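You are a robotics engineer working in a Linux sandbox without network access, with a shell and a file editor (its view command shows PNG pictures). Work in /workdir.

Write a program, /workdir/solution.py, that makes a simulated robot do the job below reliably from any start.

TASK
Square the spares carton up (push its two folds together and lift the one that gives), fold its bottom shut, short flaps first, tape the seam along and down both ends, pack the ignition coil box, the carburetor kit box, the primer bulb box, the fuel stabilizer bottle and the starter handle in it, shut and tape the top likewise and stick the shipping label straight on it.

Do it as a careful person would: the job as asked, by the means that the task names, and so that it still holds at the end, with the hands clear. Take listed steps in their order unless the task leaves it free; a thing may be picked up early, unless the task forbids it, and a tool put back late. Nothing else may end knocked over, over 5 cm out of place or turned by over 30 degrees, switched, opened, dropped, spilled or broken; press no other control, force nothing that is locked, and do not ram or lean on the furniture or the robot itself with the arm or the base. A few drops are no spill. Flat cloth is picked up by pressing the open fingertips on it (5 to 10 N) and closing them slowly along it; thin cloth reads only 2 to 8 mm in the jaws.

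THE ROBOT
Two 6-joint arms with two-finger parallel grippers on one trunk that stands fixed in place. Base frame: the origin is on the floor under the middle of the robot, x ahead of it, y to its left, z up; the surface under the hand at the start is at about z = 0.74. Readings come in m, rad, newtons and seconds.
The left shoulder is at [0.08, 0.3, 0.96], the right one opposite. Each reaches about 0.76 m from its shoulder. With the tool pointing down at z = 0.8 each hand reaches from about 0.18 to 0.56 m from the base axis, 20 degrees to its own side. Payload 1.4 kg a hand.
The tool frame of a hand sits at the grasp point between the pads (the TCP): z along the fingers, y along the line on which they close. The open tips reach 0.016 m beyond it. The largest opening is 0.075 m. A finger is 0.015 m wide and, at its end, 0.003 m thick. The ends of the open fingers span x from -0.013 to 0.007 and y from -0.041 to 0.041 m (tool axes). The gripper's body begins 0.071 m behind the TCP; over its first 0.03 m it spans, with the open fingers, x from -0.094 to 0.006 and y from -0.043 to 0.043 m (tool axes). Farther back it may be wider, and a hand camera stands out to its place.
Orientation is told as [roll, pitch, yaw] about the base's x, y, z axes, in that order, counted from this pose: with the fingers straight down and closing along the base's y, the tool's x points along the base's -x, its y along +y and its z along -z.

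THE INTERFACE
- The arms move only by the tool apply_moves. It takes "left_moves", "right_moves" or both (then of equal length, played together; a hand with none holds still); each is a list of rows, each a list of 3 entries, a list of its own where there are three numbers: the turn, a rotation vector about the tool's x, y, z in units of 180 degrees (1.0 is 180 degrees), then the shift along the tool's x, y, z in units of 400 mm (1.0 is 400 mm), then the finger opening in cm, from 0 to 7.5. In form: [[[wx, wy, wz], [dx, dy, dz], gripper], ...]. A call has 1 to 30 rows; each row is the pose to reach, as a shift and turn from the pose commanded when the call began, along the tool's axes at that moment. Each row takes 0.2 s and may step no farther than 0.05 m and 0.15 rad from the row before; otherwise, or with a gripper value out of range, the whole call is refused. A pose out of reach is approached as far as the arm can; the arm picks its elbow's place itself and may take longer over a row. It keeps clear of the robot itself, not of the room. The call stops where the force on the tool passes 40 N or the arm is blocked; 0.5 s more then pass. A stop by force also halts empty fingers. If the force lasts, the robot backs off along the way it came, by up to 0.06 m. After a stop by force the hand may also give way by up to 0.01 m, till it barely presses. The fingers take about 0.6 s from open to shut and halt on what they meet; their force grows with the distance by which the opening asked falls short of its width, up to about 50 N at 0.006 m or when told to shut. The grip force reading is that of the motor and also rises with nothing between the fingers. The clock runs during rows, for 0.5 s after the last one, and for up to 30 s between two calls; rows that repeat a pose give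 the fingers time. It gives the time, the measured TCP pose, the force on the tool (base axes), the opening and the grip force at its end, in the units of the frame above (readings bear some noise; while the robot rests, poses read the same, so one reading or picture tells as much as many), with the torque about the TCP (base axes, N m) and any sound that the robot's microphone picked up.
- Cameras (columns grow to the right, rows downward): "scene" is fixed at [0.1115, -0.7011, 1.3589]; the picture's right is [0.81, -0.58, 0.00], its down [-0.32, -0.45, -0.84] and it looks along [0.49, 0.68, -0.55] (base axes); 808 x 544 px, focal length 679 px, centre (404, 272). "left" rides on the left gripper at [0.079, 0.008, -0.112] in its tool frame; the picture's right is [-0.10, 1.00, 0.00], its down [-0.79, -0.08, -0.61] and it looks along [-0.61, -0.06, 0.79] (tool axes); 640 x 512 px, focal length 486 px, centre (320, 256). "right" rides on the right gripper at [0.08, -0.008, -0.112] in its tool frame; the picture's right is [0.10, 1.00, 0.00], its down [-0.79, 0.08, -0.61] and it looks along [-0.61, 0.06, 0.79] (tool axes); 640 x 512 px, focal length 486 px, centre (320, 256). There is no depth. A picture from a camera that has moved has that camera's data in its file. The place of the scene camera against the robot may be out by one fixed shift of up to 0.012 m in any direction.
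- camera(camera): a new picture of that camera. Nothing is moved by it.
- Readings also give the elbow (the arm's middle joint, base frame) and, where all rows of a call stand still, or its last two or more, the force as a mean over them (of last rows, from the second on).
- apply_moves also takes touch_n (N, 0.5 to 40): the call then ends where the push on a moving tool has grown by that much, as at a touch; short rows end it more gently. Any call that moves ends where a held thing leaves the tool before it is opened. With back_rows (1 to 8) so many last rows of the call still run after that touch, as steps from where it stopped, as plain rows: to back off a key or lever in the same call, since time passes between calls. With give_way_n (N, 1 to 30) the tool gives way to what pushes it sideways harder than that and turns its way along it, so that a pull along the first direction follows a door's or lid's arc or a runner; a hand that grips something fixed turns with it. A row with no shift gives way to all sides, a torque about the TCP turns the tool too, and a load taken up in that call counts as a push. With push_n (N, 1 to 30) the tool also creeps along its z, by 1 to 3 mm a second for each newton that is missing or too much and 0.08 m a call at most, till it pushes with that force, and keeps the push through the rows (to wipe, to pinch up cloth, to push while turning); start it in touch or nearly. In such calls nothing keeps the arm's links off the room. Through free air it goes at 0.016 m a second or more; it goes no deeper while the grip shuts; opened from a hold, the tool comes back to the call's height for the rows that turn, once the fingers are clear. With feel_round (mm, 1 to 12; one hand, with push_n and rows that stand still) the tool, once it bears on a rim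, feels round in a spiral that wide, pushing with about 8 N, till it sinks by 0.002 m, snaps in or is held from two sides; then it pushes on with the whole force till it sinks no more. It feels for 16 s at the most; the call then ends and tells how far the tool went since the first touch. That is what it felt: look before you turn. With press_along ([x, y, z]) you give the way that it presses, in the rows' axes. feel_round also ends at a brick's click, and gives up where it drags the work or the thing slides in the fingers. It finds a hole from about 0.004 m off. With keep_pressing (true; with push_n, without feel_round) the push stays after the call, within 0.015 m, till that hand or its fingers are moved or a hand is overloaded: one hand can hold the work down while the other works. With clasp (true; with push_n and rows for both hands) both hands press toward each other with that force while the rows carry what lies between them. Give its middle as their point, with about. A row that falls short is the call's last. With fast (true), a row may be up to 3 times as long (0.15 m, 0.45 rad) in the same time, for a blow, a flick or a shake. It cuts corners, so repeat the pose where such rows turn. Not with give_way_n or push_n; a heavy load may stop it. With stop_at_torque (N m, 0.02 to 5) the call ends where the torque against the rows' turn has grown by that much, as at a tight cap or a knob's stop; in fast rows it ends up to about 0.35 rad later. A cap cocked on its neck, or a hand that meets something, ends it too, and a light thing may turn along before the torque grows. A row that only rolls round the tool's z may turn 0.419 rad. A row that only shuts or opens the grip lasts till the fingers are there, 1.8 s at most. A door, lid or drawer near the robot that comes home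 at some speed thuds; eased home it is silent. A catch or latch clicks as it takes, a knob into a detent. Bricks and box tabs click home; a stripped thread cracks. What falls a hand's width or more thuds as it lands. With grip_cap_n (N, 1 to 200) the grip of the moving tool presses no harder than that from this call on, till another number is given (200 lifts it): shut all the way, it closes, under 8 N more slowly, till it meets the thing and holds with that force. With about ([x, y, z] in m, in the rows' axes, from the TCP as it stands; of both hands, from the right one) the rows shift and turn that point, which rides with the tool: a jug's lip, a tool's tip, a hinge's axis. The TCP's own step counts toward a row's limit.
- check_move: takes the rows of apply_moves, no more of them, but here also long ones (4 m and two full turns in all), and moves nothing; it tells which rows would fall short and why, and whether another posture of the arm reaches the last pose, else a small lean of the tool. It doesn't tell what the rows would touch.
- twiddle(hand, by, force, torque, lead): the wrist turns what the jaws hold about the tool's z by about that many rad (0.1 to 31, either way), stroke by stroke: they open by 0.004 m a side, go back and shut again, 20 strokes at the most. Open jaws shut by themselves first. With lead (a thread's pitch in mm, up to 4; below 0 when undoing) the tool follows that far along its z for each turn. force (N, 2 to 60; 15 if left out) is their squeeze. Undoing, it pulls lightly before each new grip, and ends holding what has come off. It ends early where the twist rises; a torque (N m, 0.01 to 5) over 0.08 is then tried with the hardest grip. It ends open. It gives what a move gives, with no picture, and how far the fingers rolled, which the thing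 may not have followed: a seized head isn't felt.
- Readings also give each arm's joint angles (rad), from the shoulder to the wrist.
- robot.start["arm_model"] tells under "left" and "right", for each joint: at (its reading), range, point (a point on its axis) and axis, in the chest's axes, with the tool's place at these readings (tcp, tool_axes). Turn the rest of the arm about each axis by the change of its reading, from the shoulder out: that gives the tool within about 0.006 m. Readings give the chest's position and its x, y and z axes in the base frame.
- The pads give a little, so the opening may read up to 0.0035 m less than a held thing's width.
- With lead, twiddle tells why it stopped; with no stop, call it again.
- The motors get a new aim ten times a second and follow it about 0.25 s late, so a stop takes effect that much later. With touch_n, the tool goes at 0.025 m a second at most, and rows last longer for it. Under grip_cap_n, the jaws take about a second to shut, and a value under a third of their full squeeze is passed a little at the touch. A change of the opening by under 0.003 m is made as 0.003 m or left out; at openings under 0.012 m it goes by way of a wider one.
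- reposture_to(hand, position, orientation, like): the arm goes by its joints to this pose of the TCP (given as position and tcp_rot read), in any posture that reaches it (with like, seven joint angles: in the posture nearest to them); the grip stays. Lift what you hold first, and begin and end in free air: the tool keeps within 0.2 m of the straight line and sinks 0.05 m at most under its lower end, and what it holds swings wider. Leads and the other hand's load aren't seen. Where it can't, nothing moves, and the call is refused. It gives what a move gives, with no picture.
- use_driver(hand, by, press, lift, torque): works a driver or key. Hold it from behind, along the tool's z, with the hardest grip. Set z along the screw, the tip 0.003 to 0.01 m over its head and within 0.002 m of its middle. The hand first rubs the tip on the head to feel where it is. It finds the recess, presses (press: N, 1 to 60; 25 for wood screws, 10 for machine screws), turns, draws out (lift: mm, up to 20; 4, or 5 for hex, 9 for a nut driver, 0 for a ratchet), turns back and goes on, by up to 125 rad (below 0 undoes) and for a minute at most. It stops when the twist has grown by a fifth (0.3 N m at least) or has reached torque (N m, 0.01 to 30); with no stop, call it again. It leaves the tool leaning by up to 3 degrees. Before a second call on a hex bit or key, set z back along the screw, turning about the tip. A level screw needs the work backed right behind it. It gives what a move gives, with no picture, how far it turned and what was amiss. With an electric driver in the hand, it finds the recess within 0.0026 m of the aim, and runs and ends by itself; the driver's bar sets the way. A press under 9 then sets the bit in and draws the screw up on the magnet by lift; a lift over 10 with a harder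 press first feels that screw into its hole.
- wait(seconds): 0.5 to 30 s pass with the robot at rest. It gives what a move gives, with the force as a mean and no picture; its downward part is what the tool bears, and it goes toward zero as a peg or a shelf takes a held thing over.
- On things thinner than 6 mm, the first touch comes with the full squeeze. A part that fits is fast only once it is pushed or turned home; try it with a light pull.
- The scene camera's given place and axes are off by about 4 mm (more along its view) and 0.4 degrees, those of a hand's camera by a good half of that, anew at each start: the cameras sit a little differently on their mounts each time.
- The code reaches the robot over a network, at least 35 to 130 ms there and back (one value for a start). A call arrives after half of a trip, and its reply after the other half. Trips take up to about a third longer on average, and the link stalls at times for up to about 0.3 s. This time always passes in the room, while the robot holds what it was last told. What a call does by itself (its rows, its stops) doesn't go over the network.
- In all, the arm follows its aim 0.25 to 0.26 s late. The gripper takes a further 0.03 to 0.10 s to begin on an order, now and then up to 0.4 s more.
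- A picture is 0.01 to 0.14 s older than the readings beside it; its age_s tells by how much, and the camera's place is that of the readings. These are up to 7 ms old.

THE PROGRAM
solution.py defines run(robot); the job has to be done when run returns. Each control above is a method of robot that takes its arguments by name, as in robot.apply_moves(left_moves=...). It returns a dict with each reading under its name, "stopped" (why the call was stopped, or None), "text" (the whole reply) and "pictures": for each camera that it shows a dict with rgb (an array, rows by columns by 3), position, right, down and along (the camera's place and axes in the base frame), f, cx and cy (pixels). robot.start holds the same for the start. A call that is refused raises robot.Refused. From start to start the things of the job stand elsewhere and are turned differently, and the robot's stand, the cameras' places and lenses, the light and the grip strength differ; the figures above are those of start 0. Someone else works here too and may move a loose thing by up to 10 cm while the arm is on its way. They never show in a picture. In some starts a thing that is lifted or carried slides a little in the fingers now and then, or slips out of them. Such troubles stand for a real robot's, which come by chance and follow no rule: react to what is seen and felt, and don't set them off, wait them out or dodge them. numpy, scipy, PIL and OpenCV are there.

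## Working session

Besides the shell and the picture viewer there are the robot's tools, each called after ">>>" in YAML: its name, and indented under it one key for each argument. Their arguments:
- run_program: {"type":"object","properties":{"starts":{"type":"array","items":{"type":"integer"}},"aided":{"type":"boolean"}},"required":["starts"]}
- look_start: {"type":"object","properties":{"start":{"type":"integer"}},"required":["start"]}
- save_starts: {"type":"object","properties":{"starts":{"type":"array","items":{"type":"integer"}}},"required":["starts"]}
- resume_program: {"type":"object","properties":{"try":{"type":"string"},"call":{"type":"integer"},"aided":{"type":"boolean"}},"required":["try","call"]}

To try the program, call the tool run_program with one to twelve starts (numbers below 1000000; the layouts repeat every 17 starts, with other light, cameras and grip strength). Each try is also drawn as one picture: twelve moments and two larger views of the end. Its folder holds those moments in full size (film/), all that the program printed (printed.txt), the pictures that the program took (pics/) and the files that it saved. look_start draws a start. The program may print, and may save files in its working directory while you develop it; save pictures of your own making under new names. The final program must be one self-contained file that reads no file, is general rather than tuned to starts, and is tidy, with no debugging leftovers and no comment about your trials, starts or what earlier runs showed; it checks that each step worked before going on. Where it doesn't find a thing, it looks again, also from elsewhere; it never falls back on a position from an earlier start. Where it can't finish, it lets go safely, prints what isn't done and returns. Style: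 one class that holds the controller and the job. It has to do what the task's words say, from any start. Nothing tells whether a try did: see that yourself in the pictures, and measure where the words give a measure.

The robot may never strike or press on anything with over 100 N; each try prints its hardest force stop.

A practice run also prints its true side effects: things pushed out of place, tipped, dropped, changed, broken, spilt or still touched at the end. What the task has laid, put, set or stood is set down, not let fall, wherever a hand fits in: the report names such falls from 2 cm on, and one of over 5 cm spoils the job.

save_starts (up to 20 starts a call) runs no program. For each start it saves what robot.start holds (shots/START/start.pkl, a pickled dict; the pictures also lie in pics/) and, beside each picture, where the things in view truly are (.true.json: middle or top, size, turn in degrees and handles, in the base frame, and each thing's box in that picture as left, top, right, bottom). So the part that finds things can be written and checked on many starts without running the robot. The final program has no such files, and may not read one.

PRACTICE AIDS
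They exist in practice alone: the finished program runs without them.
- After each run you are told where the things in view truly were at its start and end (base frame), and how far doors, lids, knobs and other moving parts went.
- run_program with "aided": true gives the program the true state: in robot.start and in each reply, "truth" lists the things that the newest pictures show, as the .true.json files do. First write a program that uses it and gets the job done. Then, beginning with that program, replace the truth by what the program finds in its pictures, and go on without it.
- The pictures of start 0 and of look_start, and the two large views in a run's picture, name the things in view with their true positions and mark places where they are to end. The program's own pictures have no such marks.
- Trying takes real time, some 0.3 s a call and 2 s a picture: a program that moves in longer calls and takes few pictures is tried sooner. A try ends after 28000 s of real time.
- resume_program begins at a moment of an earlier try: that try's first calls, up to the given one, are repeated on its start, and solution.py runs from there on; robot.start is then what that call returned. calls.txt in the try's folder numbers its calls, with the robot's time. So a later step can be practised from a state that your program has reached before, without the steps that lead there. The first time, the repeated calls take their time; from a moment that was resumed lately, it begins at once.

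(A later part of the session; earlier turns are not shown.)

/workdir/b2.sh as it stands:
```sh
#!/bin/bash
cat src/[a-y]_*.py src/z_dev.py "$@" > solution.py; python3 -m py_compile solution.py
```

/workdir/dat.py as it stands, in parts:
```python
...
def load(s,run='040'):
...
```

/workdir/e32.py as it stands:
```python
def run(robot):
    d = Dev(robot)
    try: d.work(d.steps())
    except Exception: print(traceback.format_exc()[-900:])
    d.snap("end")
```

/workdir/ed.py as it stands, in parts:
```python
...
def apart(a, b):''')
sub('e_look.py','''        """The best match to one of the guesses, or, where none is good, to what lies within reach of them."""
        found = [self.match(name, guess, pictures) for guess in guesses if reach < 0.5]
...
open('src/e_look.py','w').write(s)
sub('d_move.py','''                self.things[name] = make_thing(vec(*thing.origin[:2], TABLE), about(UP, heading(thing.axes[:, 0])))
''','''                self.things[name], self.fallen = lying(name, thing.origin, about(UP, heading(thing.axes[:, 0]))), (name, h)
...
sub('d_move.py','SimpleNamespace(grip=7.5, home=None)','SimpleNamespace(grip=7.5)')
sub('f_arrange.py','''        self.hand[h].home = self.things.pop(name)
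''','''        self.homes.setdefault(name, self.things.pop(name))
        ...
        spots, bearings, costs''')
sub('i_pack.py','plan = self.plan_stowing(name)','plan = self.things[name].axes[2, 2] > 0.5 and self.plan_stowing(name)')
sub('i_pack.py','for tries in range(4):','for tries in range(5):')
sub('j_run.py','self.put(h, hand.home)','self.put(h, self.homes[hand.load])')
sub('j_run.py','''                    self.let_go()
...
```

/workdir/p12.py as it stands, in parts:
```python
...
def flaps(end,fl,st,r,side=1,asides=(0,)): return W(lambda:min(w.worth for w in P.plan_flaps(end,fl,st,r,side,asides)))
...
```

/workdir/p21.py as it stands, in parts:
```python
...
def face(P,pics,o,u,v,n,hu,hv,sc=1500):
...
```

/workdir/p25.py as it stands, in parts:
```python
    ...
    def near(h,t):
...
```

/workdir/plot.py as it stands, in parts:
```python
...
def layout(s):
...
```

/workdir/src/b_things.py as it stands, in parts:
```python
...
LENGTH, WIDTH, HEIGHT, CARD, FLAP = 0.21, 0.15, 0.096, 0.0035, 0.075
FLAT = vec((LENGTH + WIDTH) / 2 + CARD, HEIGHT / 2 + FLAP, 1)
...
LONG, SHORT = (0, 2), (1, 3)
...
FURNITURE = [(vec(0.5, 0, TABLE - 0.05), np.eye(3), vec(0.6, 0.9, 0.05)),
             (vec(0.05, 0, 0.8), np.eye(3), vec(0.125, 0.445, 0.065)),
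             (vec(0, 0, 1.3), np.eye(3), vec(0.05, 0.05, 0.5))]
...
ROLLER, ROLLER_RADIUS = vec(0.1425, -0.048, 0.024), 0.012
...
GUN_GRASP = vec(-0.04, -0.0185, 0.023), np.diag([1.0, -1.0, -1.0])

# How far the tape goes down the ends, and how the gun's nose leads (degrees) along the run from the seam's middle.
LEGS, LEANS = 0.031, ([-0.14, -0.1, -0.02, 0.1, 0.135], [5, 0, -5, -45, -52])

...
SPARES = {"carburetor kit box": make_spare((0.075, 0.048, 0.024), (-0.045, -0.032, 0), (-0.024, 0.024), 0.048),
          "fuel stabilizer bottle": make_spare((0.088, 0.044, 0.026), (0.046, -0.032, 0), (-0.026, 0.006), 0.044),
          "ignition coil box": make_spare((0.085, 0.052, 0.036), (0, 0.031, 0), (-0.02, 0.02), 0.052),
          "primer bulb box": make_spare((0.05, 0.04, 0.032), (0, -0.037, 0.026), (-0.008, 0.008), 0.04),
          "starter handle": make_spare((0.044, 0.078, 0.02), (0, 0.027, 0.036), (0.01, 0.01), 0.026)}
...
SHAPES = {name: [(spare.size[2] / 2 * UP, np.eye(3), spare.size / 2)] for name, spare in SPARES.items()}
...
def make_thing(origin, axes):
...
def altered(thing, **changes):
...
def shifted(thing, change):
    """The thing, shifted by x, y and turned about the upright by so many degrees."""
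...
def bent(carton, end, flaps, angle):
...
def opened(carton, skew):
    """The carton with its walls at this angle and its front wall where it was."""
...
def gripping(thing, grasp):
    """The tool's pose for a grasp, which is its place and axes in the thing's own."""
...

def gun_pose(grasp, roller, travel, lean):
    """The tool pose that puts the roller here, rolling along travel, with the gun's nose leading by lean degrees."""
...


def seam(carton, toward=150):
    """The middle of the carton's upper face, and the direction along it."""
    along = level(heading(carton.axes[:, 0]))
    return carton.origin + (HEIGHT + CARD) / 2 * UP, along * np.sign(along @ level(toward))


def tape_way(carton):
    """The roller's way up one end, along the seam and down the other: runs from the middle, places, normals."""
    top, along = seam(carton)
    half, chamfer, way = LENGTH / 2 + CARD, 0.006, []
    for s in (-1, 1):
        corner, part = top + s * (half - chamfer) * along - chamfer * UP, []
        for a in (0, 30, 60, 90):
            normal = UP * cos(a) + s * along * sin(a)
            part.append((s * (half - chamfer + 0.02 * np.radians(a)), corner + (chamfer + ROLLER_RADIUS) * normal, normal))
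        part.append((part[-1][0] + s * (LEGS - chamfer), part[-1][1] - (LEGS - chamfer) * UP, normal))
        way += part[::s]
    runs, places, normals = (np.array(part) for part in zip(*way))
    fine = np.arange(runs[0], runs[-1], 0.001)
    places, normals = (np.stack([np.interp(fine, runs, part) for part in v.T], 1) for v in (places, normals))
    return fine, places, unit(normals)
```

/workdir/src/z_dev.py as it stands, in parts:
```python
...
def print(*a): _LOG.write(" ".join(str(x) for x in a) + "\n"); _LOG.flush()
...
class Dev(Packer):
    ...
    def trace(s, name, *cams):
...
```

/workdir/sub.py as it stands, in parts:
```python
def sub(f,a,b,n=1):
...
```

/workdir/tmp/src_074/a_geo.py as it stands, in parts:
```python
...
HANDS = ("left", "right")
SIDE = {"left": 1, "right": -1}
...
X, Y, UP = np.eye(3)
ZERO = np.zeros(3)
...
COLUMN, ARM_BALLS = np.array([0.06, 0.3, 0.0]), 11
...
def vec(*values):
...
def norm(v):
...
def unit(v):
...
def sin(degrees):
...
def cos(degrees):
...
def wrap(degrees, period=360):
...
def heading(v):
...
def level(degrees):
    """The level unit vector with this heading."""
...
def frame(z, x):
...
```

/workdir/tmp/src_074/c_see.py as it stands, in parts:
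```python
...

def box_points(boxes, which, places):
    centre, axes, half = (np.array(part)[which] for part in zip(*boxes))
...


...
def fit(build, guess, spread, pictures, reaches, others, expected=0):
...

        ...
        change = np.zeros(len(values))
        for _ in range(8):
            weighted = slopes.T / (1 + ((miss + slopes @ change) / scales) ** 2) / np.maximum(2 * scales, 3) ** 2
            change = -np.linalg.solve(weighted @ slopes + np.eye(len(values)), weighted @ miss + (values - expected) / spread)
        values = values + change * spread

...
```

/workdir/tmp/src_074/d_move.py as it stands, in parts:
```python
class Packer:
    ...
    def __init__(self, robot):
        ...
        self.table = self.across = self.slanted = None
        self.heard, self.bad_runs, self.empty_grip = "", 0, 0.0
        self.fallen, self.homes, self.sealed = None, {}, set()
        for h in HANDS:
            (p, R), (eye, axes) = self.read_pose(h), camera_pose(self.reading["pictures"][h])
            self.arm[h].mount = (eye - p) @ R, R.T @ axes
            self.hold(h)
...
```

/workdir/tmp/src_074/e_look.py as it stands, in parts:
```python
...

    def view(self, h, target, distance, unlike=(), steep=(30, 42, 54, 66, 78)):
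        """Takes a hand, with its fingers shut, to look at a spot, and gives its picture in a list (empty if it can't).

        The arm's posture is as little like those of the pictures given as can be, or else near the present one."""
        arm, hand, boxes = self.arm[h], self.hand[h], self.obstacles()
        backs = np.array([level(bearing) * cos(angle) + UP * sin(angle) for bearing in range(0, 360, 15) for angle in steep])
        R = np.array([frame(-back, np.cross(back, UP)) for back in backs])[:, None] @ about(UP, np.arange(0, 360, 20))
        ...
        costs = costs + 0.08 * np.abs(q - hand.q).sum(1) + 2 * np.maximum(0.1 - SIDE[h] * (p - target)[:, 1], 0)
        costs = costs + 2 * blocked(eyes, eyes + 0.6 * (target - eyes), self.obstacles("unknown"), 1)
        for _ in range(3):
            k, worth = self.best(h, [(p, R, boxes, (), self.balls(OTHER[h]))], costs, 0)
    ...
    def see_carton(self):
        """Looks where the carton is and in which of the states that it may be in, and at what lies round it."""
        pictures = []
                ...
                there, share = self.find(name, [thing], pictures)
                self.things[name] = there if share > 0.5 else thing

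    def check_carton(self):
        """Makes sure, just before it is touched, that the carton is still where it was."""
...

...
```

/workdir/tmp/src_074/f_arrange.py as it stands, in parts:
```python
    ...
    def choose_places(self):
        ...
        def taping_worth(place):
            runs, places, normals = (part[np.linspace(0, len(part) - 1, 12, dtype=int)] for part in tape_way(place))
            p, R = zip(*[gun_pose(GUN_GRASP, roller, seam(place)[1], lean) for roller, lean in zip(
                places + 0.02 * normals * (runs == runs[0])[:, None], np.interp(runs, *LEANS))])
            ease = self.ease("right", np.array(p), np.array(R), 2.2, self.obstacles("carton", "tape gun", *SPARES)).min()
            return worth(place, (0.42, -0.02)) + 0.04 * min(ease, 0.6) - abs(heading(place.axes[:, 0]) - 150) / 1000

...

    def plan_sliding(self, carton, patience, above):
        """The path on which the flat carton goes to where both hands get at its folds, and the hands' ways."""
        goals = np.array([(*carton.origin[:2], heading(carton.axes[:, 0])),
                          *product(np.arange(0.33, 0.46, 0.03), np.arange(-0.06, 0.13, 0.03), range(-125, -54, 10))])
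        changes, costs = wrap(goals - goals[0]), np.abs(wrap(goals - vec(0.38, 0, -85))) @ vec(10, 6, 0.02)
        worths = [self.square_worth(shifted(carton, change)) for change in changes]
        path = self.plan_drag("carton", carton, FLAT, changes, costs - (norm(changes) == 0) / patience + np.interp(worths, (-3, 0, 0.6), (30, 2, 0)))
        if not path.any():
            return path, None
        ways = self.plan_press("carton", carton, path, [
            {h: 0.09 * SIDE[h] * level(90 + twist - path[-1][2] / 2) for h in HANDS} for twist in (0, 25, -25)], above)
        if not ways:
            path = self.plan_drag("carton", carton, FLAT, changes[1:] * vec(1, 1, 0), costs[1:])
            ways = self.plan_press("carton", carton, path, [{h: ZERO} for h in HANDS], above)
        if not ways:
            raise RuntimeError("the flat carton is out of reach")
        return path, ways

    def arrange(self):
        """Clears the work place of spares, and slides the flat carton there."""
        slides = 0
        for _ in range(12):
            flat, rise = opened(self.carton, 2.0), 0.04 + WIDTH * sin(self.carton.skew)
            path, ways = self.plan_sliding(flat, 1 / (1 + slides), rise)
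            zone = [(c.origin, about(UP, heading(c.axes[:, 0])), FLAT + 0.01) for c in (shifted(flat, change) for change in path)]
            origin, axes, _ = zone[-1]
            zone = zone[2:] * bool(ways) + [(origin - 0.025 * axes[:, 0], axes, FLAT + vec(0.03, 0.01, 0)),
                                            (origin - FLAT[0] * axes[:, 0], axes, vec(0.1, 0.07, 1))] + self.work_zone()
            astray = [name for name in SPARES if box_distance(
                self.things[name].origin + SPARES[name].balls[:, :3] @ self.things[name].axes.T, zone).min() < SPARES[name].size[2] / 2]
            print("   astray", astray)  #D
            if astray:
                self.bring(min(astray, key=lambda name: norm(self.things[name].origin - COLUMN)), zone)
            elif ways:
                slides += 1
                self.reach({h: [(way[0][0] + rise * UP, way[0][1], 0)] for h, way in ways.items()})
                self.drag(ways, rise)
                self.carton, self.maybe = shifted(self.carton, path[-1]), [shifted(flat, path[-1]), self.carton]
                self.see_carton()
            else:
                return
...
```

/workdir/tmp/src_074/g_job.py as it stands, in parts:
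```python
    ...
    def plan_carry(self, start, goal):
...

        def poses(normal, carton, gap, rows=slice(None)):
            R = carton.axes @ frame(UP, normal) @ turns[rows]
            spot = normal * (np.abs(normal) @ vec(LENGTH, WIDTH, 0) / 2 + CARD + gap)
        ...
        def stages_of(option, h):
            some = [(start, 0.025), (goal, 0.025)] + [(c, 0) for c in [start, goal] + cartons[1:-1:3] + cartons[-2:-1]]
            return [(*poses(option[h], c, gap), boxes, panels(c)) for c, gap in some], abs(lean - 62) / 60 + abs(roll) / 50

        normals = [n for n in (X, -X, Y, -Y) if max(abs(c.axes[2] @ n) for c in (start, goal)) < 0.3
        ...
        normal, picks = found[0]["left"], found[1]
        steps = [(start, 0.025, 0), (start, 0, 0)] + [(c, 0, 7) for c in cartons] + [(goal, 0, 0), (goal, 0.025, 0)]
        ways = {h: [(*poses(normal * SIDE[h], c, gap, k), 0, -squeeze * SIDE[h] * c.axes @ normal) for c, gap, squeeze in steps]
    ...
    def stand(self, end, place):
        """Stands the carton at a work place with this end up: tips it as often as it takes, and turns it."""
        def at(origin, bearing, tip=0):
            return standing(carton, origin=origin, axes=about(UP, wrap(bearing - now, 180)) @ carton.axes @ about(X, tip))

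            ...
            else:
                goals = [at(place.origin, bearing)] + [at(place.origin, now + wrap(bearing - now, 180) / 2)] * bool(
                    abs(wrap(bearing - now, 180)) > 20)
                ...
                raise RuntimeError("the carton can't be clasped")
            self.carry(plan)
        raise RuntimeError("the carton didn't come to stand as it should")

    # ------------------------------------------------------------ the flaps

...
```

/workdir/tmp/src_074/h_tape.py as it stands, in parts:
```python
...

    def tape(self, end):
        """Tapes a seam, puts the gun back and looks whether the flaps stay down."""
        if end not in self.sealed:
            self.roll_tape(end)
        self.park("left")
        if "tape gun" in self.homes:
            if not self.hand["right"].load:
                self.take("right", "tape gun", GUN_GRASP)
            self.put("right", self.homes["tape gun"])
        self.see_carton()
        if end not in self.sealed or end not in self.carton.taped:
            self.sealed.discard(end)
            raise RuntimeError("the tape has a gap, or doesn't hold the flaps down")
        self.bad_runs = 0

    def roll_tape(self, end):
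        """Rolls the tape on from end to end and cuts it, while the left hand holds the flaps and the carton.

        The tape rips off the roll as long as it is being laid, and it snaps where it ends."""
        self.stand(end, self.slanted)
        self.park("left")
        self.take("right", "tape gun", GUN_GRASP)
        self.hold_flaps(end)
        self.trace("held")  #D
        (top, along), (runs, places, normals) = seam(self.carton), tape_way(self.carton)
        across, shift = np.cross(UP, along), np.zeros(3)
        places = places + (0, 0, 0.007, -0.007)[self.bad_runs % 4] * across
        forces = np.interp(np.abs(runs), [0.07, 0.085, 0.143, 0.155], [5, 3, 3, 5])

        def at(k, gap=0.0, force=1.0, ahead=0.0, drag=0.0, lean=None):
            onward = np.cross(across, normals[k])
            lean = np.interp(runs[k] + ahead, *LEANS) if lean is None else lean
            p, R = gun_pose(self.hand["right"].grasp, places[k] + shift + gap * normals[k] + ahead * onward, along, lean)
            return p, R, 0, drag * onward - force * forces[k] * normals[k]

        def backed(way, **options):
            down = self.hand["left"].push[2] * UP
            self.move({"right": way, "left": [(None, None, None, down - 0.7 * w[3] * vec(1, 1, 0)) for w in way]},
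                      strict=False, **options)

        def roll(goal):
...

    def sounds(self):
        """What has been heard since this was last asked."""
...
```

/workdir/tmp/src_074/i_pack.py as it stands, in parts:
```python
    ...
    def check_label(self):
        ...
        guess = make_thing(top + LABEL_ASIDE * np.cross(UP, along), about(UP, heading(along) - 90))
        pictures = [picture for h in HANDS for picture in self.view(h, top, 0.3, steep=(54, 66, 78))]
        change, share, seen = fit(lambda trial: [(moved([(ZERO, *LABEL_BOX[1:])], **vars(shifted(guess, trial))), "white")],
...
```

```bash
cd /workdir; cat sub.py; python3 - <<'EOF'
from sub import sub
import re
s=open('src/b_things.py').read()
i=s.index('def gun_pose('); 
s=s[:i]+'''def seam(carton, toward=150):
    """The middle of the carton's upper face, and the direction along it."""
    along = level(heading(carton.axes[:, 0]))
    return carton.origin + (HEIGHT + CARD) / 2 * UP, along * np.sign(along @ level(toward))


def tape_way(carton):
    """The roller's way up one end, along the seam and down the other: on each face its first and last spot, and the normal."""
    top, along = seam(carton)
    first, last = top - (LENGTH / 2 + CARD) * along, top + (LENGTH / 2 + CARD) * along
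    return [(first - LEGS * UP, first - BRINK * UP, -along), (first + BRINK * along, last - BRINK * along, UP),
            (last - BRINK * UP, last - LEGS * UP, along)]


def gun_pose(grasp, carton, spot, normal, gap=0.0, lean=None):
    """The tool pose that puts the roller over a spot of the carton, with the gun's nose leading by lean degrees."""
    (top, along), roller = seam(carton), spot + (ROLLER_RADIUS + gap) * normal
    lean = np.interp((roller - top) @ along, *LEANS) if lean is None else lean
    axes = frame(np.cross(UP, along), along * sin(lean) - UP * cos(lean))
    return gripping(make_thing(roller - axes @ ROLLER, axes), grasp)


def gun_poses(grasp, carton):
    """Tool poses all along the tape's way."""
    way = tape_way(carton)
    return [gun_pose(grasp, carton, way[0][0], way[0][2], 0.02)] + [
        gun_pose(grasp, carton, spot, normal) for first, last, normal in way for spot in np.linspace(first, last, 5 if normal[2] else 2)]
'''
s=s.replace('''# How far the tape goes down the ends, and how the gun's nose leads (degrees) along the run from the seam's middle.
LEGS, LEANS = 0.031, ([-0.14, -0.1, -0.02, 0.1, 0.135], [5, 0, -5, -45, -52])''','''# How far the roller goes down the ends and how near to an edge, how hard it presses, and how the gun's nose
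# leads (degrees) at places along the seam.
LEGS, BRINK, ROLLER_FORCE = 0.046, 0.01, 5.5
LEANS = [-0.12, -0.1, -0.02, 0.1, 0.12], [5, 0, -5, -45, -52]''')
open('src/b_things.py','w').write(s)

s=open('src/h_tape.py').read()
i=s.index('    def tape(self, end):'); j=s.index('    def sounds(self):')
s=s[:i]+'''    def tape(self, end):
        """Tapes a seam, puts the gun back and looks at the tape."""
        if end not in self.sealed:
            self.roll_tape(end)
        self.park("left")
        if "tape gun" in self.homes:
            if not self.hand["right"].load:
                self.take("right", "tape gun", GUN_GRASP)
            self.put("right", self.homes["tape gun"])
        if not self.tape_is_whole(end):
            self.sealed.discard(end)
            raise RuntimeError("the tape has a gap, or doesn't hold the flaps down")
        self.runs = 0

    def tape_is_whole(self, end):
        """Whether the flaps stay down, and the tape, which is of a deeper colour than the card, shows all along its way."""
        pictures = self.see_carton()
        if self.carton.flaps[end, LONG].min() < 75:
            return False
        self.carton = altered(bent(self.carton, end, range(4), 90), taped={*self.carton.taped, end})
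        (top, along), (far, over, near) = seam(self.carton), tape_way(self.carton)
        for h, (spot, normal) in (("right", far[1:]), ("left", near[::2])):
            pictures += self.view(h, spot, 0.3, facing=normal)
        cells = [(spot - down * UP, normal) for spot, normal in (far[1:], near[::2]) for down in (0, 0.02)]
        cells += [(top + x * along, UP) for x in np.linspace(-0.096, 0.096, 11)]
        depths = [tape_depth(pictures, *cell, np.cross(UP, along), self.obstacles("carton")) for cell in cells]
        print("   tape", f"#{self.n}", np.round(depths, 2))  #D
        return not any(depth < 0.13 for depth in depths)

    def roll_tape(self, end):
        """Rolls the tape on from end to end and cuts it, while the left hand holds the flaps and the carton.

        The roller goes round the edges without pressing, or it would shoot over them. The tape is heard to rip off
        the roll while it is being laid, and to snap when it is cut."""
        self.stand(end, self.slanted)
        self.park("left")
        self.take("right", "tape gun", GUN_GRASP)
        self.hold_flaps(end)
        self.trace("held")  #D
        (top, along), (far, over, near) = seam(self.carton), tape_way(self.carton)
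        across = np.cross(UP, along)
        shift = (0, 0, 0.007, -0.007)[self.runs % 4] * across - 0.004 * UP

        def at(spot, normal, gap=0.0, force=0.0, drag=0.0, lean=None):
            p, R = gun_pose(GUN_GRASP, self.carton, spot, normal, gap, lean)
            return p + shift, R, 0, drag * np.cross(across, normal) - force * normal

        def backed(way, **options):
            self.move({"right": way, "left": [(None, None, None, -14 * UP - 0.7 * w[3] * vec(1, 1, 0)) for w in way]},
                      strict=False, **options)

        def touched(spot, normal):
            """How far along the face the roller is from a spot on it; the shift takes up how far it is off the face."""
            off = self.point("right") - shift - spot - ROLLER_RADIUS * normal
            print(f"   #{self.n} run {(spot + off - top) @ along:.3f} {(spot + off - top)[2]:.3f} n {off @ normal * 1e3:.1f} side {off @ across * 1e3:.1f} Fn {-self.felt('right') @ normal:.1f} drag {self.felt('right') @ np.cross(across, normal):.1f} sh {(1e3 * shift).round()}")  #D
            shift[:] += 0.8 * normal * np.clip(off @ normal, -0.008, 0.008)
            return off @ np.cross(across, normal)

        def land(spot, normal):
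            self.settle("right", within=0.002)
            backed([at(spot, normal, 0.004), at(spot, normal, 0, ROLLER_FORCE)], speed=0.03, hold=2)
            touched(spot, normal)
            backed([at(spot, normal, 0, ROLLER_FORCE)], hold=2)

        def roll(goal, normal):
            """Rolls on in steps till it is near the goal, the harder the longer it sticks; gives the spot reached."""
            onward, before, urge = np.cross(across, normal), -9, 0
            for _ in range(20):
                run = touched(goal, normal)
                if run > -0.004:
                    return goal + run * onward
                before, urge = run, (urge + 1) * (run < before + 0.004)
                step = min(0.03, 0.002 - run)
                backed([at(goal + (run + step * f / 3) * onward, normal, 0, ROLLER_FORCE, 1 + min(urge, 6)) for f in (1, 2, 3)], speed=0.05)
            raise RuntimeError("the tape gun doesn't roll on")

        def finish(face, following):
            (_, last, normal), (first, _, onward) = face, following
            spot, edge = roll(last, normal), last + BRINK * onward
            backed([at(spot, normal), at(spot, normal, 0.006), *[at(edge, normal * cos(a) + onward * sin(a), 0.006) for a in (0, 30, 60, 90)],
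                    at(first, onward, 0.006)], speed=0.04)
            land(first, onward)

        self.travel("right", *at(*far[::2], 0.02)[:3])
        self.see_held("right")  #D
        self.heard, self.runs = "", self.runs + 1
        land(*far[::2])
        self.trace("touch")  #D
        finish(far, over)
        roll(top - 0.02 * along, UP)
        self.trace("half")  #D
        if "rip" not in self.sounds():
            raise RuntimeError("the tape didn't stick")
        self.hold_aside([self.balls("right", self.solve("right", *pose)[0]) for pose in gun_poses(GUN_GRASP, self.carton)[5:]])
        finish(over, near)
        spot = roll(*near[1:])
        self.sounds()
        for lean in (-35, -30, -25, -20):
            backed([at(spot, along, 0, ROLLER_FORCE, lean=lean)], speed=0.05)
            if "snap" in self.sounds():
                break
        self.sealed.add(end)
        backed([at(spot, along, lean=lean), at(spot, along, 0.03, lean=lean)], speed=0.04)
        self.move({"left": [(None, None, None, ZERO), (self.aim("left")[0] + 0.03 * UP,)]}, speed=0.06)

'''+s[j:]
open('src/h_tape.py','w').write(s)
sub('d_move.py','self.heard, self.bad_runs, self.empty_grip','self.heard, self.runs, self.empty_grip')
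sub('f_arrange.py','''            runs, places, normals = (part[np.linspace(0, len(part) - 1, 12, dtype=int)] for part in tape_way(place))
            p, R = zip(*[gun_pose(GUN_GRASP, roller, seam(place)[1], lean) for roller, lean in zip(
                places + 0.02 * normals * (runs == runs[0])[:, None], np.interp(runs, *LEANS))])
''','''            p, R = zip(*gun_poses(GUN_GRASP, place))
''')
sub('e_look.py','unlike=(), steep=(30, 42, 54, 66, 78)):','unlike=(), facing=ZERO):')
sub('e_look.py','''        The arm's posture is as little like those of the pictures given as can be, or else near the present one."""''','''        The arm's posture is as little like those of the pictures given as can be, or else near the present one.
        Where the spot is on a face, facing is its normal."""''')
sub('e_look.py','for angle in steep])','for angle in range(30, 79, 12)])')
sub('e_look.py','''self.obstacles("unknown"), 1)
''','''self.obstacles("unknown"), 1) - 2 * np.repeat(backs @ facing, 18)
''')
sub('i_pack.py','steep=(54, 66, 78))','facing=UP)')
sub('e_look.py','''and at what lies round it."""''','''and at what lies round it; gives the pictures."""''')
sub('e_look.py','''                self.things[name] = there if share > 0.5 else thing
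''','''                self.things[name] = there if share > 0.5 else thing
        return pictures
''')
sub('c_see.py','''def box_points(''','''def tape_depth(pictures, spot, normal, across, others):
    """How much less blue a spot of the seam is than the card beside it, in the picture that shows it best, or nan."""
    aside = np.array([-0.012, -0.006, 0.006, 0.012, -0.048, -0.042, -0.036, 0.036, 0.042, 0.048])
    for picture in sorted(pictures, key=lambda p: -p.focal * (p.eye - spot) @ normal / norm(p.eye - spot) ** 2):
        seen, tint, _ = tones(picture, project(picture, spot + aside[None, :, None] * across)[0])
        if (seen[0, :4].all() and seen.sum() >= 7 and unit(picture.eye - spot) @ normal > 0.3
                and not blocked(picture.eye, spot[None], others, 1)[0]):
            return np.median(tint[4:].imag) - np.median(tint[:4].imag)
    return np.nan


def box_points(''')
# let_go, clasp, lead
sub('j_run.py','''        for h in HANDS:
            self.back_off(h)
''','''        self.move({h: [(*self.pose(h), None, ZERO)] for h in HANDS}, speed=0.05, strict=False)
        for h in HANDS:
            self.back_off(h)
''')
sub('g_job.py','''for c, gap in some], abs(lean - 62) / 60 + abs(roll) / 50
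''','''for c, gap in some], costs + 0.3 * abs(option[h][1])
''')
sub('g_job.py','''
        def poses(normal, carton, gap, rows=slice(None)):''','''        costs = abs(lean - 62) / 60 + abs(roll) / 50

        def poses(normal, carton, gap, rows=slice(None)):''')
sub('g_job.py','[(c, 0, 7) for c in cartons]','[(c, 0, 7 if normal[0] else 5.5) for c in cartons]')
sub('g_job.py','''        for _ in range(8):
            carton, bearing = self.carton''','''        lag = 0
        for _ in range(8):
            carton, bearing = self.carton''')
sub('g_job.py','goals = [at(place.origin, bearing)] + [','goals = [at(place.origin, bearing + lag)] + [')
sub('g_job.py','''            self.carry(plan)
        raise''','''            self.carry(plan)
            lag = np.clip(wrap(heading(plan.goal.axes[:, 0]) - heading(self.carton.axes[:, 0]), 180), -15, 15) * (abs(
                wrap(heading(self.carton.axes[:, 0]) - now, 180)) < 8)
        raise''')
sub('g_job.py','''tips it as often as it takes, and turns it."""''','''tips it as often as it takes, and turns it.

        Where it hasn't followed a turn, the next turn is wider."""''')
# arrange
s=open('src/f_arrange.py').read()
i=s.index('    def plan_sliding(')
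s=s[:i]+'''    def plan_sliding(self, carton, patience, above):
        """The path on which the flat carton goes to where both hands get at its folds, and where the hands may press on it."""
        goals = np.array([(*carton.origin[:2], heading(carton.axes[:, 0])),
                          *product(np.arange(0.33, 0.46, 0.03), np.arange(-0.06, 0.13, 0.03), range(-125, -54, 10))])
        changes, costs = wrap(goals - goals[0]), np.abs(wrap(goals - vec(0.38, 0, -85))) @ vec(10, 6, 0.02)
        worths = [self.square_worth(shifted(carton, change)) for change in changes]
        path = self.plan_drag("carton", carton, FLAT, changes, costs - (norm(changes) == 0) / patience + np.interp(worths, (-3, 0, 0.6), (30, 2, 0)))
        options = [{h: 0.09 * SIDE[h] * level(90 + twist - path[-1][2] / 2) for h in HANDS} for twist in (0, 25, -25)]
        if not path.any() or self.plan_press("carton", carton, path, options, above):
            return path, options
        return self.plan_drag("carton", carton, FLAT, changes[1:] * vec(1, 1, 0), costs[1:]), [{h: ZERO} for h in HANDS]

    def clear(self, zone):
        """Takes all spares out of a zone."""
        for _ in range(12):
            astray = [name for name in SPARES if box_distance(
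                self.things[name].origin + SPARES[name].balls[:, :3] @ self.things[name].axes.T, zone).min() < SPARES[name].size[2] / 2]
            print("   astray", astray)  #D
            if not astray:
                return
            self.bring(min(astray, key=lambda name: norm(self.things[name].origin - COLUMN)), zone)
        raise RuntimeError("the work place couldn't be cleared")

    def arrange(self):
        """Clears the work place of spares, and slides the flat carton there."""
        for slides in range(5):
            flat, rise = opened(self.carton, 2.0), 0.04 + WIDTH * sin(self.carton.skew)
            path, options = self.plan_sliding(flat, 1 / (1 + slides), rise)
            zone = [(c.origin, about(UP, heading(c.axes[:, 0])), FLAT + 0.01) for c in (shifted(flat, change) for change in path)]
            origin, axes, _ = zone[-1]
            self.clear(zone[2:] * bool(path.any()) + [(origin - 0.025 * axes[:, 0], axes, FLAT + vec(0.03, 0.01, 0)),
                                                      (origin - FLAT[0] * axes[:, 0], axes, vec(0.1, 0.07, 1))] + self.work_zone())
            if not path.any():
                return
            ways = self.plan_press("carton", flat, path, options, rise)
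            if ways:
                self.reach({h: [(way[0][0] + rise * UP, way[0][1], 0)] for h, way in ways.items()})
                self.drag(ways, rise)
                self.carton, self.maybe = shifted(self.carton, path[-1]), [shifted(flat, path[-1]), self.carton]
                self.see_carton()
        raise RuntimeError("the flat carton couldn't be slid to the work place")
'''
open('src/f_arrange.py','w').write(s)
EOF
grep -n "tape_way\|gun_pose\|bad_runs\|steep" src/*.py | grep -v "^src/h_tape\|^src/b_th" | cut -c1-160; cat p16.sh; ./b2.sh e32.py
```

```text
def sub(f,a,b,n=1):
    f='/workdir/src/'+f if '/' not in f and f[1]=='_' else f
    s=open(f).read(); assert a in s,(f,a); open(f,'w').write(s.replace(a,b,n))
src/f_arrange.py:92:            p, R = zip(*gun_poses(GUN_GRASP, place))
src/i_pack.py:70:        across, steep = np.cross(UP, along), 14 - np.degrees(np.arcsin(pinch[2, 2]))
src/i_pack.py:78:        self.travel("right", *self.label_pose(self.carton, pinch, steep, 0.03))
src/i_pack.py:81:        self.move({"right": [self.label_pose(self.carton, pinch, angle) for angle in np.linspace(steep, 5, 6)]}, speed=0.04)
#!/bin/bash
a=(); b=(); i=0; for s in "$@"; do if ((i++ % 2)); then b+=($s); else a+=($s); fi; done
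(python3 p16.py ${a[@]} > tmp/o1.txt 2>&1 &  python3 p16.py ${b[@]} > tmp/o2.txt 2>&1; wait); cat tmp/o1.txt tmp/o2.txt | sed 's/#1000000//g;s/  */ /g' | cut -c1-${W:-260}
```

```bash
cd /workdir; for s in 3 5 7 8 16; do grep -E "^   #[0-9]+ run" runs/074_start$s/log.txt | head -17 | awk '{printf "%s/%s ", $3*1000, $7} END {print ""}'; done; timeout 560 ./p16.sh 1 4 10 12
```

```text
-159/3.9 -158/2.0 -150/-0.8 -147/-0.5 -131/-5.2 -91/0.0 -74/-0.1 -60/-1.0 -34/-1.4 -21/-1.4 -20/-1.2 11/-1.7 41/-3.5 74/-1.2 85/-1.4 99/-1.3 139/9.1 
-159/3.5 -159/0.8 -154/-0.4 -153/0.1 -147/-1.2 -144/0.3 -128/-5.0 -90/-0.4 -72/1.2 -58/-1.6 -29/-2.0 -18/-0.9 -16/-1.0 15/-1.0 47/-2.8 82/-0.1 98/-1.6 
-159/3.9 -156/1.3 -148/-1.1 -143/0.5 -136/0.9 -105/-1.7 -81/2.3 -62/0.4 -36/-2.3 -17/-1.7 -16/-1.3 17/-2.1 50/-3.0 83/-0.2 98/-0.8 139/9.4 158/4.6 
-159/7.5 -159/2.6 -158/0.2 -152/-2.2 -152/-0.2 -150/-0.1 -143/-1.7 -143/0.9 -140/1.1 -116/-4.2 -76/2.9 -63/-2.3 -42/-2.8 -22/-2.7 -20/-2.8 9/-1.9 38/-2.0 
-159/3.7 -154/-0.1 -150/-0.7 -145/-1.0 -138/-0.4 -115/-3.6 -75/5.3 -59/0.1 -29/-1.4 -17/-1.6 -16/-2.2 17/-1.3 50/-2.5 82/0.6 96/-0.4 135/7.7 151/6.1 
Traceback (most recent call last):
 File "/workdir/p16.py", line 21, in <module>
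 P.choose_places(); P.work(P.steps()[1:])
 ~~~~~~^^^^^^^^^^^^^^^
 File "<string>", line 2227, in work
 File "<string>", line 2206, in attempt
 File "<string>", line 1935, in tape
 File "<string>", line 1948, in tape_is_whole
TypeError: unsupported operand type(s) for +=: 'NoneType' and 'list'
Traceback (most recent call last):
 File "/workdir/p16.py", line 21, in <module>
 P.choose_places(); P.work(P.steps()[1:])
 ~~~~~~^^^^^^^^^^^^^^^
 File "<string>", line 2227, in work
 File "<string>", line 2206, in attempt
 File "<string>", line 1935, in tape
 File "<string>", line 1948, in tape_is_whole
TypeError: unsupported operand type(s) for +=: 'NoneType' and 'list'
```

```bash
cd /workdir; cat p16.py; python3 - <<'EOF'
from sub import sub
sub('h_tape.py','''        across = np.cross(UP, along)
        shift = (0, 0, 0.007, -0.007)[self.runs % 4] * across - 0.004 * UP
''','''        across, aside = np.cross(UP, along), (0, 0, 0.007, -0.007)[self.runs % 4]
        shift = aside * across - 0.004 * UP
''')
sub('h_tape.py','''the shift takes up how far it is off the face."""''','''the shift takes up how far it is off its line."""''')
sub('h_tape.py','''np.clip(off @ normal, -0.008, 0.008)
''','''np.clip(off @ normal, -0.008, 0.008) - 0.4 * across * ((off + shift) @ across - aside)
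''')
sub('h_tape.py',"side {off @ across * 1e3:.1f}","side {(off + shift) @ across * 1e3:.1f}")
EOF
```

```text
# offline: whole job on the kinematic stand-in from the surveyed state, with ideal seeing
from plot import *
import p5,fake
for s in map(int,sys.argv[1:]):
    P=layout(s); P.table=pickle.load(open(f'tmp/table{s}.pkl','rb')); log=[]; p5.print=lambda *a:log.append(' '.join(map(str,a))); t=time.time()
    F=fake.Fake(vars(p5),s); P.robot=F; P.reading=F.start; P._fake=True; P.failures=0; P.maybe=[]; P.tints={}
    for h in HANDS: P.arm[h].error=np.zeros(15); P.resync(h)
    p5.FLEX=0*FLEX; p5.STIFFNESS=1e3*STIFFNESS; p5.FRICTION=1e-3*FRICTION
    def approach(h,name,grasp,grip): P.travel(h,*gripping(P.things[name],grasp),grip); F.r[h+'_width']=WARES[name].width if name in WARES else .0003
    def see_carton():
        for h in HANDS:
            if not P.hand[h].load: P.view(h,P.carton.origin,.44)
    P.approach=approach; P.see_carton=see_carton
    P.check_label=P.check_carton=P.settle=P.rep=P.see=P.see_held=P.trace=P.snap=P.photo=P.save=lambda *a,**k:0
    P.felt=lambda h:P.hand[h].push
    sq=P.square
    def square(*a):
        c=P.carton; sq(*a); P.carton=opened(c,87.)
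    P.square=square
    import itertools; snd=itertools.cycle(['rip','','snap']); P.sounds=lambda:next(snd); F.r['right_grasp_force']=0
    P.choose_places(); P.work(P.steps()[1:])
    open(f'tmp/fake{s}.txt','w').write('\n'.join(log))
    print(s,'t',P.reading['t'],'cpu %.0f'%(time.time()-t),*[l for l in log if l.startswith(('Trouble','Not','    at'))][:5])
```

```bash
cd /workdir; sed -i 's/^            if not P.hand\[h\].load: P.view(h,P.carton.origin,.44)$/&\n        return []/' p16.py; sed -i 's/P.check_label=P.check_carton=/p5.tape_depth=lambda *a:1.; P.check_label=P.check_carton=/; s/itertools.cycle(\[.rip.,..,.snap.\])/itertools.cycle(["rip snap"])/' p16.py; ./b2.sh e32.py; timeout 570 ./p16.sh 1 4 10 12 0 2
```

```text
1 t 882.5 cpu 33
10 t 879.9 cpu 31
0 t 909.3 cpu 31
4 t 886.8 cpu 29
12 t 1020.2 cpu 49 Trouble: the right hand found no free way at travel:1015 < roll_tape:2009 < tape:1929 < attempt:2206 Trouble: the right hand found no free way at travel:1015 < roll_tape:2009 < tape:1929 < attempt:2206 Trouble: the right hand found no free w
2 t 857.9 cpu 28
```

```bash
cd /workdir; grep -E "places|MARK|Trouble" tmp/fake12.txt | cut -c1-150 | head -20; cat > p29.py <<'EOF'
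from plot import *
import p5
for s in range(17):
    P=layout(s); P.table=pickle.load(open(f'tmp/table{s}.pkl','rb')); p5.print=lambda *a:0; P.failures=0
    P.choose_places(); c=P.slanted; P.hold('right','tape gun',GUN_GRASP); out=[]
    for rise in (0,-.075):
        cc=altered(c,origin=c.origin+(rise-.004)*UP)
        p,R=map(np.array,zip(*gun_poses(GUN_GRASP,cc))); m=P.solve('right',p,R)[1]
        e=P.ease('right',p,R,2.2,P.obstacles('carton','tape gun',*SPARES)); out.append('m %.2f@%d e %.2f@%d'%(m.min(),m.argmin(),e.min(),e.argmin()))
    print(s,P.across.origin[:2],c.origin,round(heading(c.axes[:,0])),*out)
EOF
python3 p29.py
```

```text
   places [0.39  0.    0.863] [ 0.42  -0.02   0.863] 149.99999999999997
MARK squaring the carton up call 1000000 t 110.9 cpu 38
MARK folding the bottom's short flaps call 1000000 t 197.6 cpu 42
MARK folding the bottom's long flaps call 1000000 t 240.4 cpu 44
MARK taping the bottom call 1000000 t 343.1 cpu 45
MARK standing the carton upright call 1000000 t 431.4 cpu 49
MARK packing the carburetor kit box call 1000000 t 461.7 cpu 49
MARK packing the fuel stabilizer bottle call 1000000 t 493.4 cpu 50
MARK packing the ignition coil box call 1000000 t 522.1 cpu 50
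MARK packing the primer bulb box call 1000000 t 569.5 cpu 51
MARK packing the starter handle call 1000000 t 597.4 cpu 51
MARK folding the top's short flaps call 1000000 t 647.2 cpu 55
MARK folding the top's long flaps call 1000000 t 701.7 cpu 57
Trouble: the right hand found no free way
Trouble: the right hand found no free way
Trouble: the right hand found no free way
MARK taping the top call 1000000 t 917.1 cpu 75
MARK labelling the carton call 1000000 t 1014.8 cpu 78
MARK checking the label call 1000000 t 1014.8 cpu 78
0 [0.39 0.02] [0.44  0.02  0.863] 150 m 0.43@9 e 0.94@8 m 0.10@9 e 0.65@9
1 [0.39 0.  ] [ 0.43  -0.02   0.863] 150 m 0.40@9 e 0.71@8 m -0.01@9 e -0.25@9
2 [0.39 0.  ] [ 0.43  -0.02   0.863] 150 m 0.40@9 e 0.68@8 m -0.03@9 e -0.38@9
3 [0.39 0.  ] [ 0.43  -0.02   0.863] 150 m 0.40@9 e 0.82@8 m -0.01@9 e -0.25@9
4 [0.39 0.  ] [ 0.43  -0.02   0.863] 150 m 0.40@9 e 0.76@8 m -0.02@9 e -0.34@9
5 [0.39 0.  ] [ 0.43  -0.02   0.863] 150 m 0.38@9 e 0.81@8 m -0.03@9 e -0.45@9
6 [0.39 0.  ] [ 0.42  -0.02   0.863] 150 m 0.40@9 e 0.21@8 m -0.03@9 e -1.00@0
7 [0.39 0.  ] [0.43  0.    0.863] 150 m 0.41@9 e 0.66@9 m 0.03@9 e 0.12@9
8 [0.39 0.  ] [ 0.43  -0.02   0.863] 150 m 0.39@9 e 0.84@8 m -0.02@9 e -0.32@9
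9 [0.39 0.  ] [ 0.43  -0.02   0.863] 150 m 0.39@9 e 0.78@8 m -0.03@9 e -0.40@9
10 [0.39 0.  ] [ 0.43  -0.02   0.863] 150 m 0.41@9 e 0.70@8 m 0.00@9 e -0.16@9
11 [0.39 0.  ] [ 0.43  -0.02   0.863] 150 m 0.42@9 e 0.84@8 m -0.01@9 e -0.21@9
12 [0.39 0.  ] [ 0.42  -0.02   0.863] 150 m 0.36@9 e 0.00@0 m -0.05@9 e -1.17@0
13 [0.39 0.  ] [ 0.43  -0.02   0.863] 150 m 0.40@9 e 0.73@8 m -0.02@9 e -0.35@9
14 [0.39 0.  ] [ 0.43  -0.02   0.863] 150 m 0.39@9 e 0.81@8 m -0.02@9 e -0.36@9
15 [0.39 0.  ] [ 0.43  -0.02   0.863] 150 m 0.40@9 e 0.76@8 m -0.01@9 e -0.29@9
16 [0.39 0.  ] [ 0.43  -0.02   0.863] 150 m 0.40@9 e 0.76@8 m -0.01@9 e -0.26@9
```

```bash
cd /workdir; cat > p29.py <<'EOF'
from plot import *
import p5
for s in (3,12,6):
    P=layout(s); P.table=pickle.load(open(f'tmp/table{s}.pkl','rb')); p5.print=lambda *a:0; P.failures=0
    P.choose_places(); c=P.slanted; P.hold('right','tape gun',GUN_GRASP); out=[]
    if s==3: print(P.arm['right'].range.T)
    cc=altered(c,origin=c.origin+(-.075-.004)*UP)
    way=tape_way(cc)
    if s==3:
      for lean in (-52,-47,-35,-25):
        p,R=gun_pose(GUN_GRASP,cc,*way[2][1:],0,lean); print(lean,p,*P.solve('right',p,R))
      for p,R in gun_poses(GUN_GRASP,cc): print(p,*P.solve('right',p,R))
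    p,R=map(np.array,zip(*gun_poses(GUN_GRASP,cc))); q,m=P.solve('right',p,R)
    b=P.balls('right',q[:1],2.2)
    for n in list(P.things)+['furn']:
        g=P.gaps(b,FURNITURE if n=='furn' else moved(SHAPES[n],P.things[n].origin,P.things[n].axes))[0]; 
        if g.min()<.03: print(s,n,g.min().round(3),g.argmin(),len(g),b[0][0][g.argmin()],P.things.get(n) and P.things[n].origin)
EOF
python3 p29.py
```

```text
[[-2.5831 -1.5359  0.0349 -1.5359  0.0349 -2.0595]
 [ 3.0194  2.0595  3.0543  1.5359  3.1067  2.0595]]
-52 [0.2173 0.1039 0.9234] [[ 1.4445  0.4782  2.639  -1.5463  1.9686 -0.9076]] [-0.0104]
-47 [0.228  0.0978 0.9338] [[ 1.3951  0.3968  2.6622 -1.488   1.9192 -0.8204]] [0.0479]
-35 [0.2564 0.0814 0.9542] [[ 1.2537  0.229   2.6963 -1.3544  1.7777 -0.6109]] [0.1815]
-25 [0.2825 0.0663 0.9656] [[ 1.1149  0.1338  2.7026 -1.2655  1.639  -0.4364]] [0.2704]
[ 0.5914 -0.112   0.967 ] [[ 0.0985  0.6358  1.8679 -0.9328  0.6226  0.0872]] [0.5877]
[ 0.5741 -0.102   0.967 ] [[ 0.1258  0.5894  1.9511 -0.9696  0.6498  0.0872]] [0.5662]
[ 0.5741 -0.102   1.003 ] [[ 0.1258  0.5043  1.9134 -0.8468  0.6498  0.0872]] [0.6149]
[ 0.5411 -0.083   1.0283] [[ 0.1899  0.3457  2.0328 -0.8076  0.714  -0.0017]] [0.6791]
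[ 0.4899 -0.0534  1.0296] [[ 0.3045  0.1965  2.2263 -0.8519  0.8286 -0.0555]] [0.6839]
[ 0.4236 -0.0151  1.0304] [[ 0.5086  0.02    2.4274 -0.8765  1.0327 -0.2037]] [0.6269]
[0.336  0.0354 1.0207] [[ 0.8865 -0.0899  2.6034 -0.9426  1.4106 -0.4902]] [0.4509]
[0.2526 0.0836 0.9966] [[ 1.2901  0.0514  2.6445 -1.125   1.8142 -0.7767]] [0.4098]
[0.2173 0.1039 0.9594] [[ 1.4445  0.2901  2.632  -1.3511  1.9686 -0.9076]] [0.1848]
[0.2173 0.1039 0.9234] [[ 1.4445  0.4782  2.639  -1.5463  1.9686 -0.9076]] [-0.0104]
12 leaflet -0.018 63 97 [ 0.6204 -0.1299  0.8584] [ 0.6559 -0.0099  0.74  ]
6 leaflet -0.015 65 97 [ 0.6313 -0.1362  0.8828] [ 0.6773 -0.0483  0.74  ]
```

```bash
cd /workdir; python3 - <<'EOF'
from sub import sub
sub('b_things.py','LEANS = [-0.12, -0.1, -0.02, 0.1, 0.12], [5, 0, -5, -45, -52]','LEANS = [-0.1, -0.02, 0.1, 0.12], [0, -5, -44, -48]')
sub('b_things.py','way[0][0], way[0][2], 0.02)]','way[0][0], way[0][2], 0.01)]')
sub('h_tape.py','self.travel("right", *at(*far[::2], 0.02)[:3])','self.travel("right", *at(*far[::2], 0.012)[:3])')
sub('f_arrange.py','''            p, R = zip(*gun_poses(GUN_GRASP, place))
''','''            p, R = zip(*gun_poses(GUN_GRASP, place), *gun_poses(GUN_GRASP, altered(place, origin=place.origin - FLAP * UP)))
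''')
sub('f_arrange.py','+ 0.04 * min(ease, 0.6) -','+ 0.08 * min(ease, 0.6) -')
EOF
cat > p29.py <<'EOF'
from plot import *
import p5
for s in range(17):
    P=layout(s); P.table=pickle.load(open(f'tmp/table{s}.pkl','rb')); p5.print=lambda *a:0; P.failures=0
    P.choose_places(); c=P.slanted; P.hold('right','tape gun',GUN_GRASP); out=[]
    for rise in (0,-.075):
        cc=altered(c,origin=c.origin+(rise-.004)*UP)
        p,R=map(np.array,zip(*gun_poses(GUN_GRASP,cc))); m=P.solve('right',p,R)[1]
        e=P.ease('right',p,R,2.2,P.obstacles('carton','tape gun',*SPARES)); out.append('m %.2f@%d e %.2f@%d e0 %.2f'%(m.min(),m.argmin(),e.min(),e.argmin(),e[0]))
    print(s,P.across.origin[:2],c.origin,round(heading(c.axes[:,0])),*out)
EOF
python3 p29.py
```

```text
0 [0.39 0.02] [0.43  0.02  0.863] 150 m 0.48@9 e 0.99@9 e0 3.53 m 0.13@9 e 0.92@9 e0 2.38
1 [0.39 0.  ] [ 0.42  -0.02   0.863] 144 m 0.47@9 e 0.61@9 e0 3.53 m 0.11@9 e 0.61@9 e0 2.38
2 [0.39 0.  ] [ 0.42  -0.02   0.863] 144 m 0.47@9 e 0.57@9 e0 3.53 m 0.10@9 e 0.57@8 e0 2.38
3 [0.39 0.  ] [ 0.42  -0.02   0.863] 144 m 0.48@9 e 0.81@9 e0 3.53 m 0.11@9 e 0.76@9 e0 2.38
4 [0.39 0.  ] [ 0.42  -0.02   0.863] 144 m 0.47@9 e 0.70@9 e0 3.53 m 0.10@9 e 0.68@9 e0 2.38
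5 [0.39 0.  ] [ 0.42  -0.02   0.863] 144 m 0.46@9 e 0.79@9 e0 3.53 m 0.09@9 e 0.58@9 e0 2.38
6 [0.39 0.  ] [ 0.42  -0.02   0.863] 144 m 0.48@9 e 0.73@9 e0 2.59 m 0.10@9 e 0.65@9 e0 0.93
7 [0.39 0.  ] [0.42  0.    0.863] 150 m 0.46@9 e 0.66@9 e0 3.53 m 0.07@9 e 0.44@9 e0 2.38
8 [0.39 0.  ] [ 0.42  -0.02   0.863] 144 m 0.47@9 e 0.86@9 e0 3.53 m 0.10@9 e 0.70@9 e0 2.38
9 [0.39 0.  ] [ 0.42  -0.02   0.863] 144 m 0.47@9 e 0.75@9 e0 3.53 m 0.10@9 e 0.63@9 e0 2.38
10 [0.39 0.  ] [ 0.42  -0.02   0.863] 144 m 0.49@9 e 0.60@9 e0 3.53 m 0.12@9 e 0.60@8 e0 2.38
11 [0.39 0.  ] [ 0.42  -0.02   0.863] 144 m 0.49@9 e 0.86@9 e0 3.53 m 0.12@9 e 0.80@9 e0 2.38
12 [0.39 0.  ] [ 0.42  -0.04   0.863] 138 m 0.45@9 e 0.59@9 e0 3.05 m 0.11@9 e 0.48@9 e0 1.36
13 [0.39 0.  ] [ 0.42  -0.02   0.863] 144 m 0.48@9 e 0.65@8 e0 3.53 m 0.10@9 e 0.65@8 e0 2.38
14 [0.39 0.  ] [ 0.42  -0.02   0.863] 144 m 0.47@9 e 0.80@9 e0 3.53 m 0.10@9 e 0.66@9 e0 2.38
15 [0.39 0.  ] [ 0.42  -0.02   0.863] 144 m 0.48@9 e 0.71@8 e0 3.53 m 0.11@9 e 0.71@8 e0 2.38
16 [0.39 0.  ] [ 0.42  -0.02   0.863] 144 m 0.47@9 e 0.71@9 e0 3.53 m 0.11@9 e 0.71@9 e0 2.38
```

```bash
cd /workdir; ./b2.sh e32.py; timeout 575 ./p16.sh 0 1 2 3 4 5 6 7 8 9 10 11 12 13 14 16; for s in 1 3 12; do grep -E "plans|carry" tmp/fake$s.txt | cut -c1-60 | tr '\n' ' ' | sed 's/  */ /g; s/(array([^ ]*//g'; echo; done
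```

```text
0 t 887.1 cpu 30
2 t 845.3 cpu 29
4 t 873.0 cpu 30
6 t 859.1 cpu 31
8 t 875.9 cpu 30
10 t 871.6 cpu 30
12 t 876.0 cpu 33
14 t 909.0 cpu 30
1 t 865.2 cpu 33
3 t 873.9 cpu 29
5 t 891.3 cpu 31
7 t 902.1 cpu 32
9 t 851.7 cpu 28
11 t 854.4 cpu 29
13 t 906.7 cpu 31
16 t 838.9 cpu 25
 carry [0.39 0. ] -90 [ 0. 0. -1.] 0.48  -0. plans [0.86, 0.85] plans [0.43, 0.5] carry [ 0.42 -0.02] -36 [ 0. 0. -1.] 1.13  - plans [0.66, 0.86] carry [0.39 0. ] -90 [ 0. 0. -1.] 1.13  -0. carry [0.39 0. ] -90 [-1. -0. -0.] 1.09  -0. carry [0.39 0. ] -90 [-0. -0. 1.] 1.04  -0. plans [0.65, 0.67] plans [0.87, 0.82] plans [0.71, 0.56] carry [ 0.42 -0.02] -36 [-0. -0. 1.] 0.93  - plans [0.66, 0.86] carry [0.39 0. ] -100 [-0. 0. 1.] 0.7  -0. 
 carry [0.39 0. ] -90 [1. 0. 0.] 1.09  -0., - carry [0.39 0. ] -90 [ 0. 0. -1.] 0.81  -0. plans [0.85, 0.84] plans [0.43, 0.5] carry [ 0.42 -0.02] -36 [ 0. 0. -1.] 1.13  - plans [0.66, 0.86] carry [0.39 0. ] -90 [ 0. 0. -1.] 1.13  -0. carry [0.39 0. ] -90 [-1. -0. -0.] 1.08  -0. carry [0.39 0. ] -90 [-0. -0. 1.] 1.01  -0. plans [0.65, 0.67] plans [0.87, 0.82] plans [0.71, 0.56] carry [ 0.42 -0.02] -36 [-0. -0. 1.] 0.69  - plans [0.66, 0.86] carry [0.39 0. ] -100 [-0. 0. 1.] 0.69  -0 
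 carry [0.365 0. ] -90 [ 0. 0. -1.] 0.85  - carry [0.39 0. ] -90 [ 0. 0. -1.] 1.13  -0. plans [0.86, 0.86] plans [0.42, 0.5] carry [ 0.42 -0.02] -42 [ 0. 0. -1.] 1.13  - plans [0.87, 0.88] carry [0.39 0. ] -90 [ 0. -0. -1.] 1.13  -0. carry [0.39 0. ] -90 [-1. 0. -0.] 1.09  -0. carry [0.39 0. ] -90 [-0. 0. 1.] 0.39  -0. plans [0.64, 0.66] plans [0.88, 0.82] plans [0.71, 0.54] carry [ 0.42 -0.02] -42 [-0. -0. 1.] 0.7  -0 plans [0.87, 0.88] carry [0.39 0. ] -100 [-0. 0. 1.] 0.7  -0. 
```

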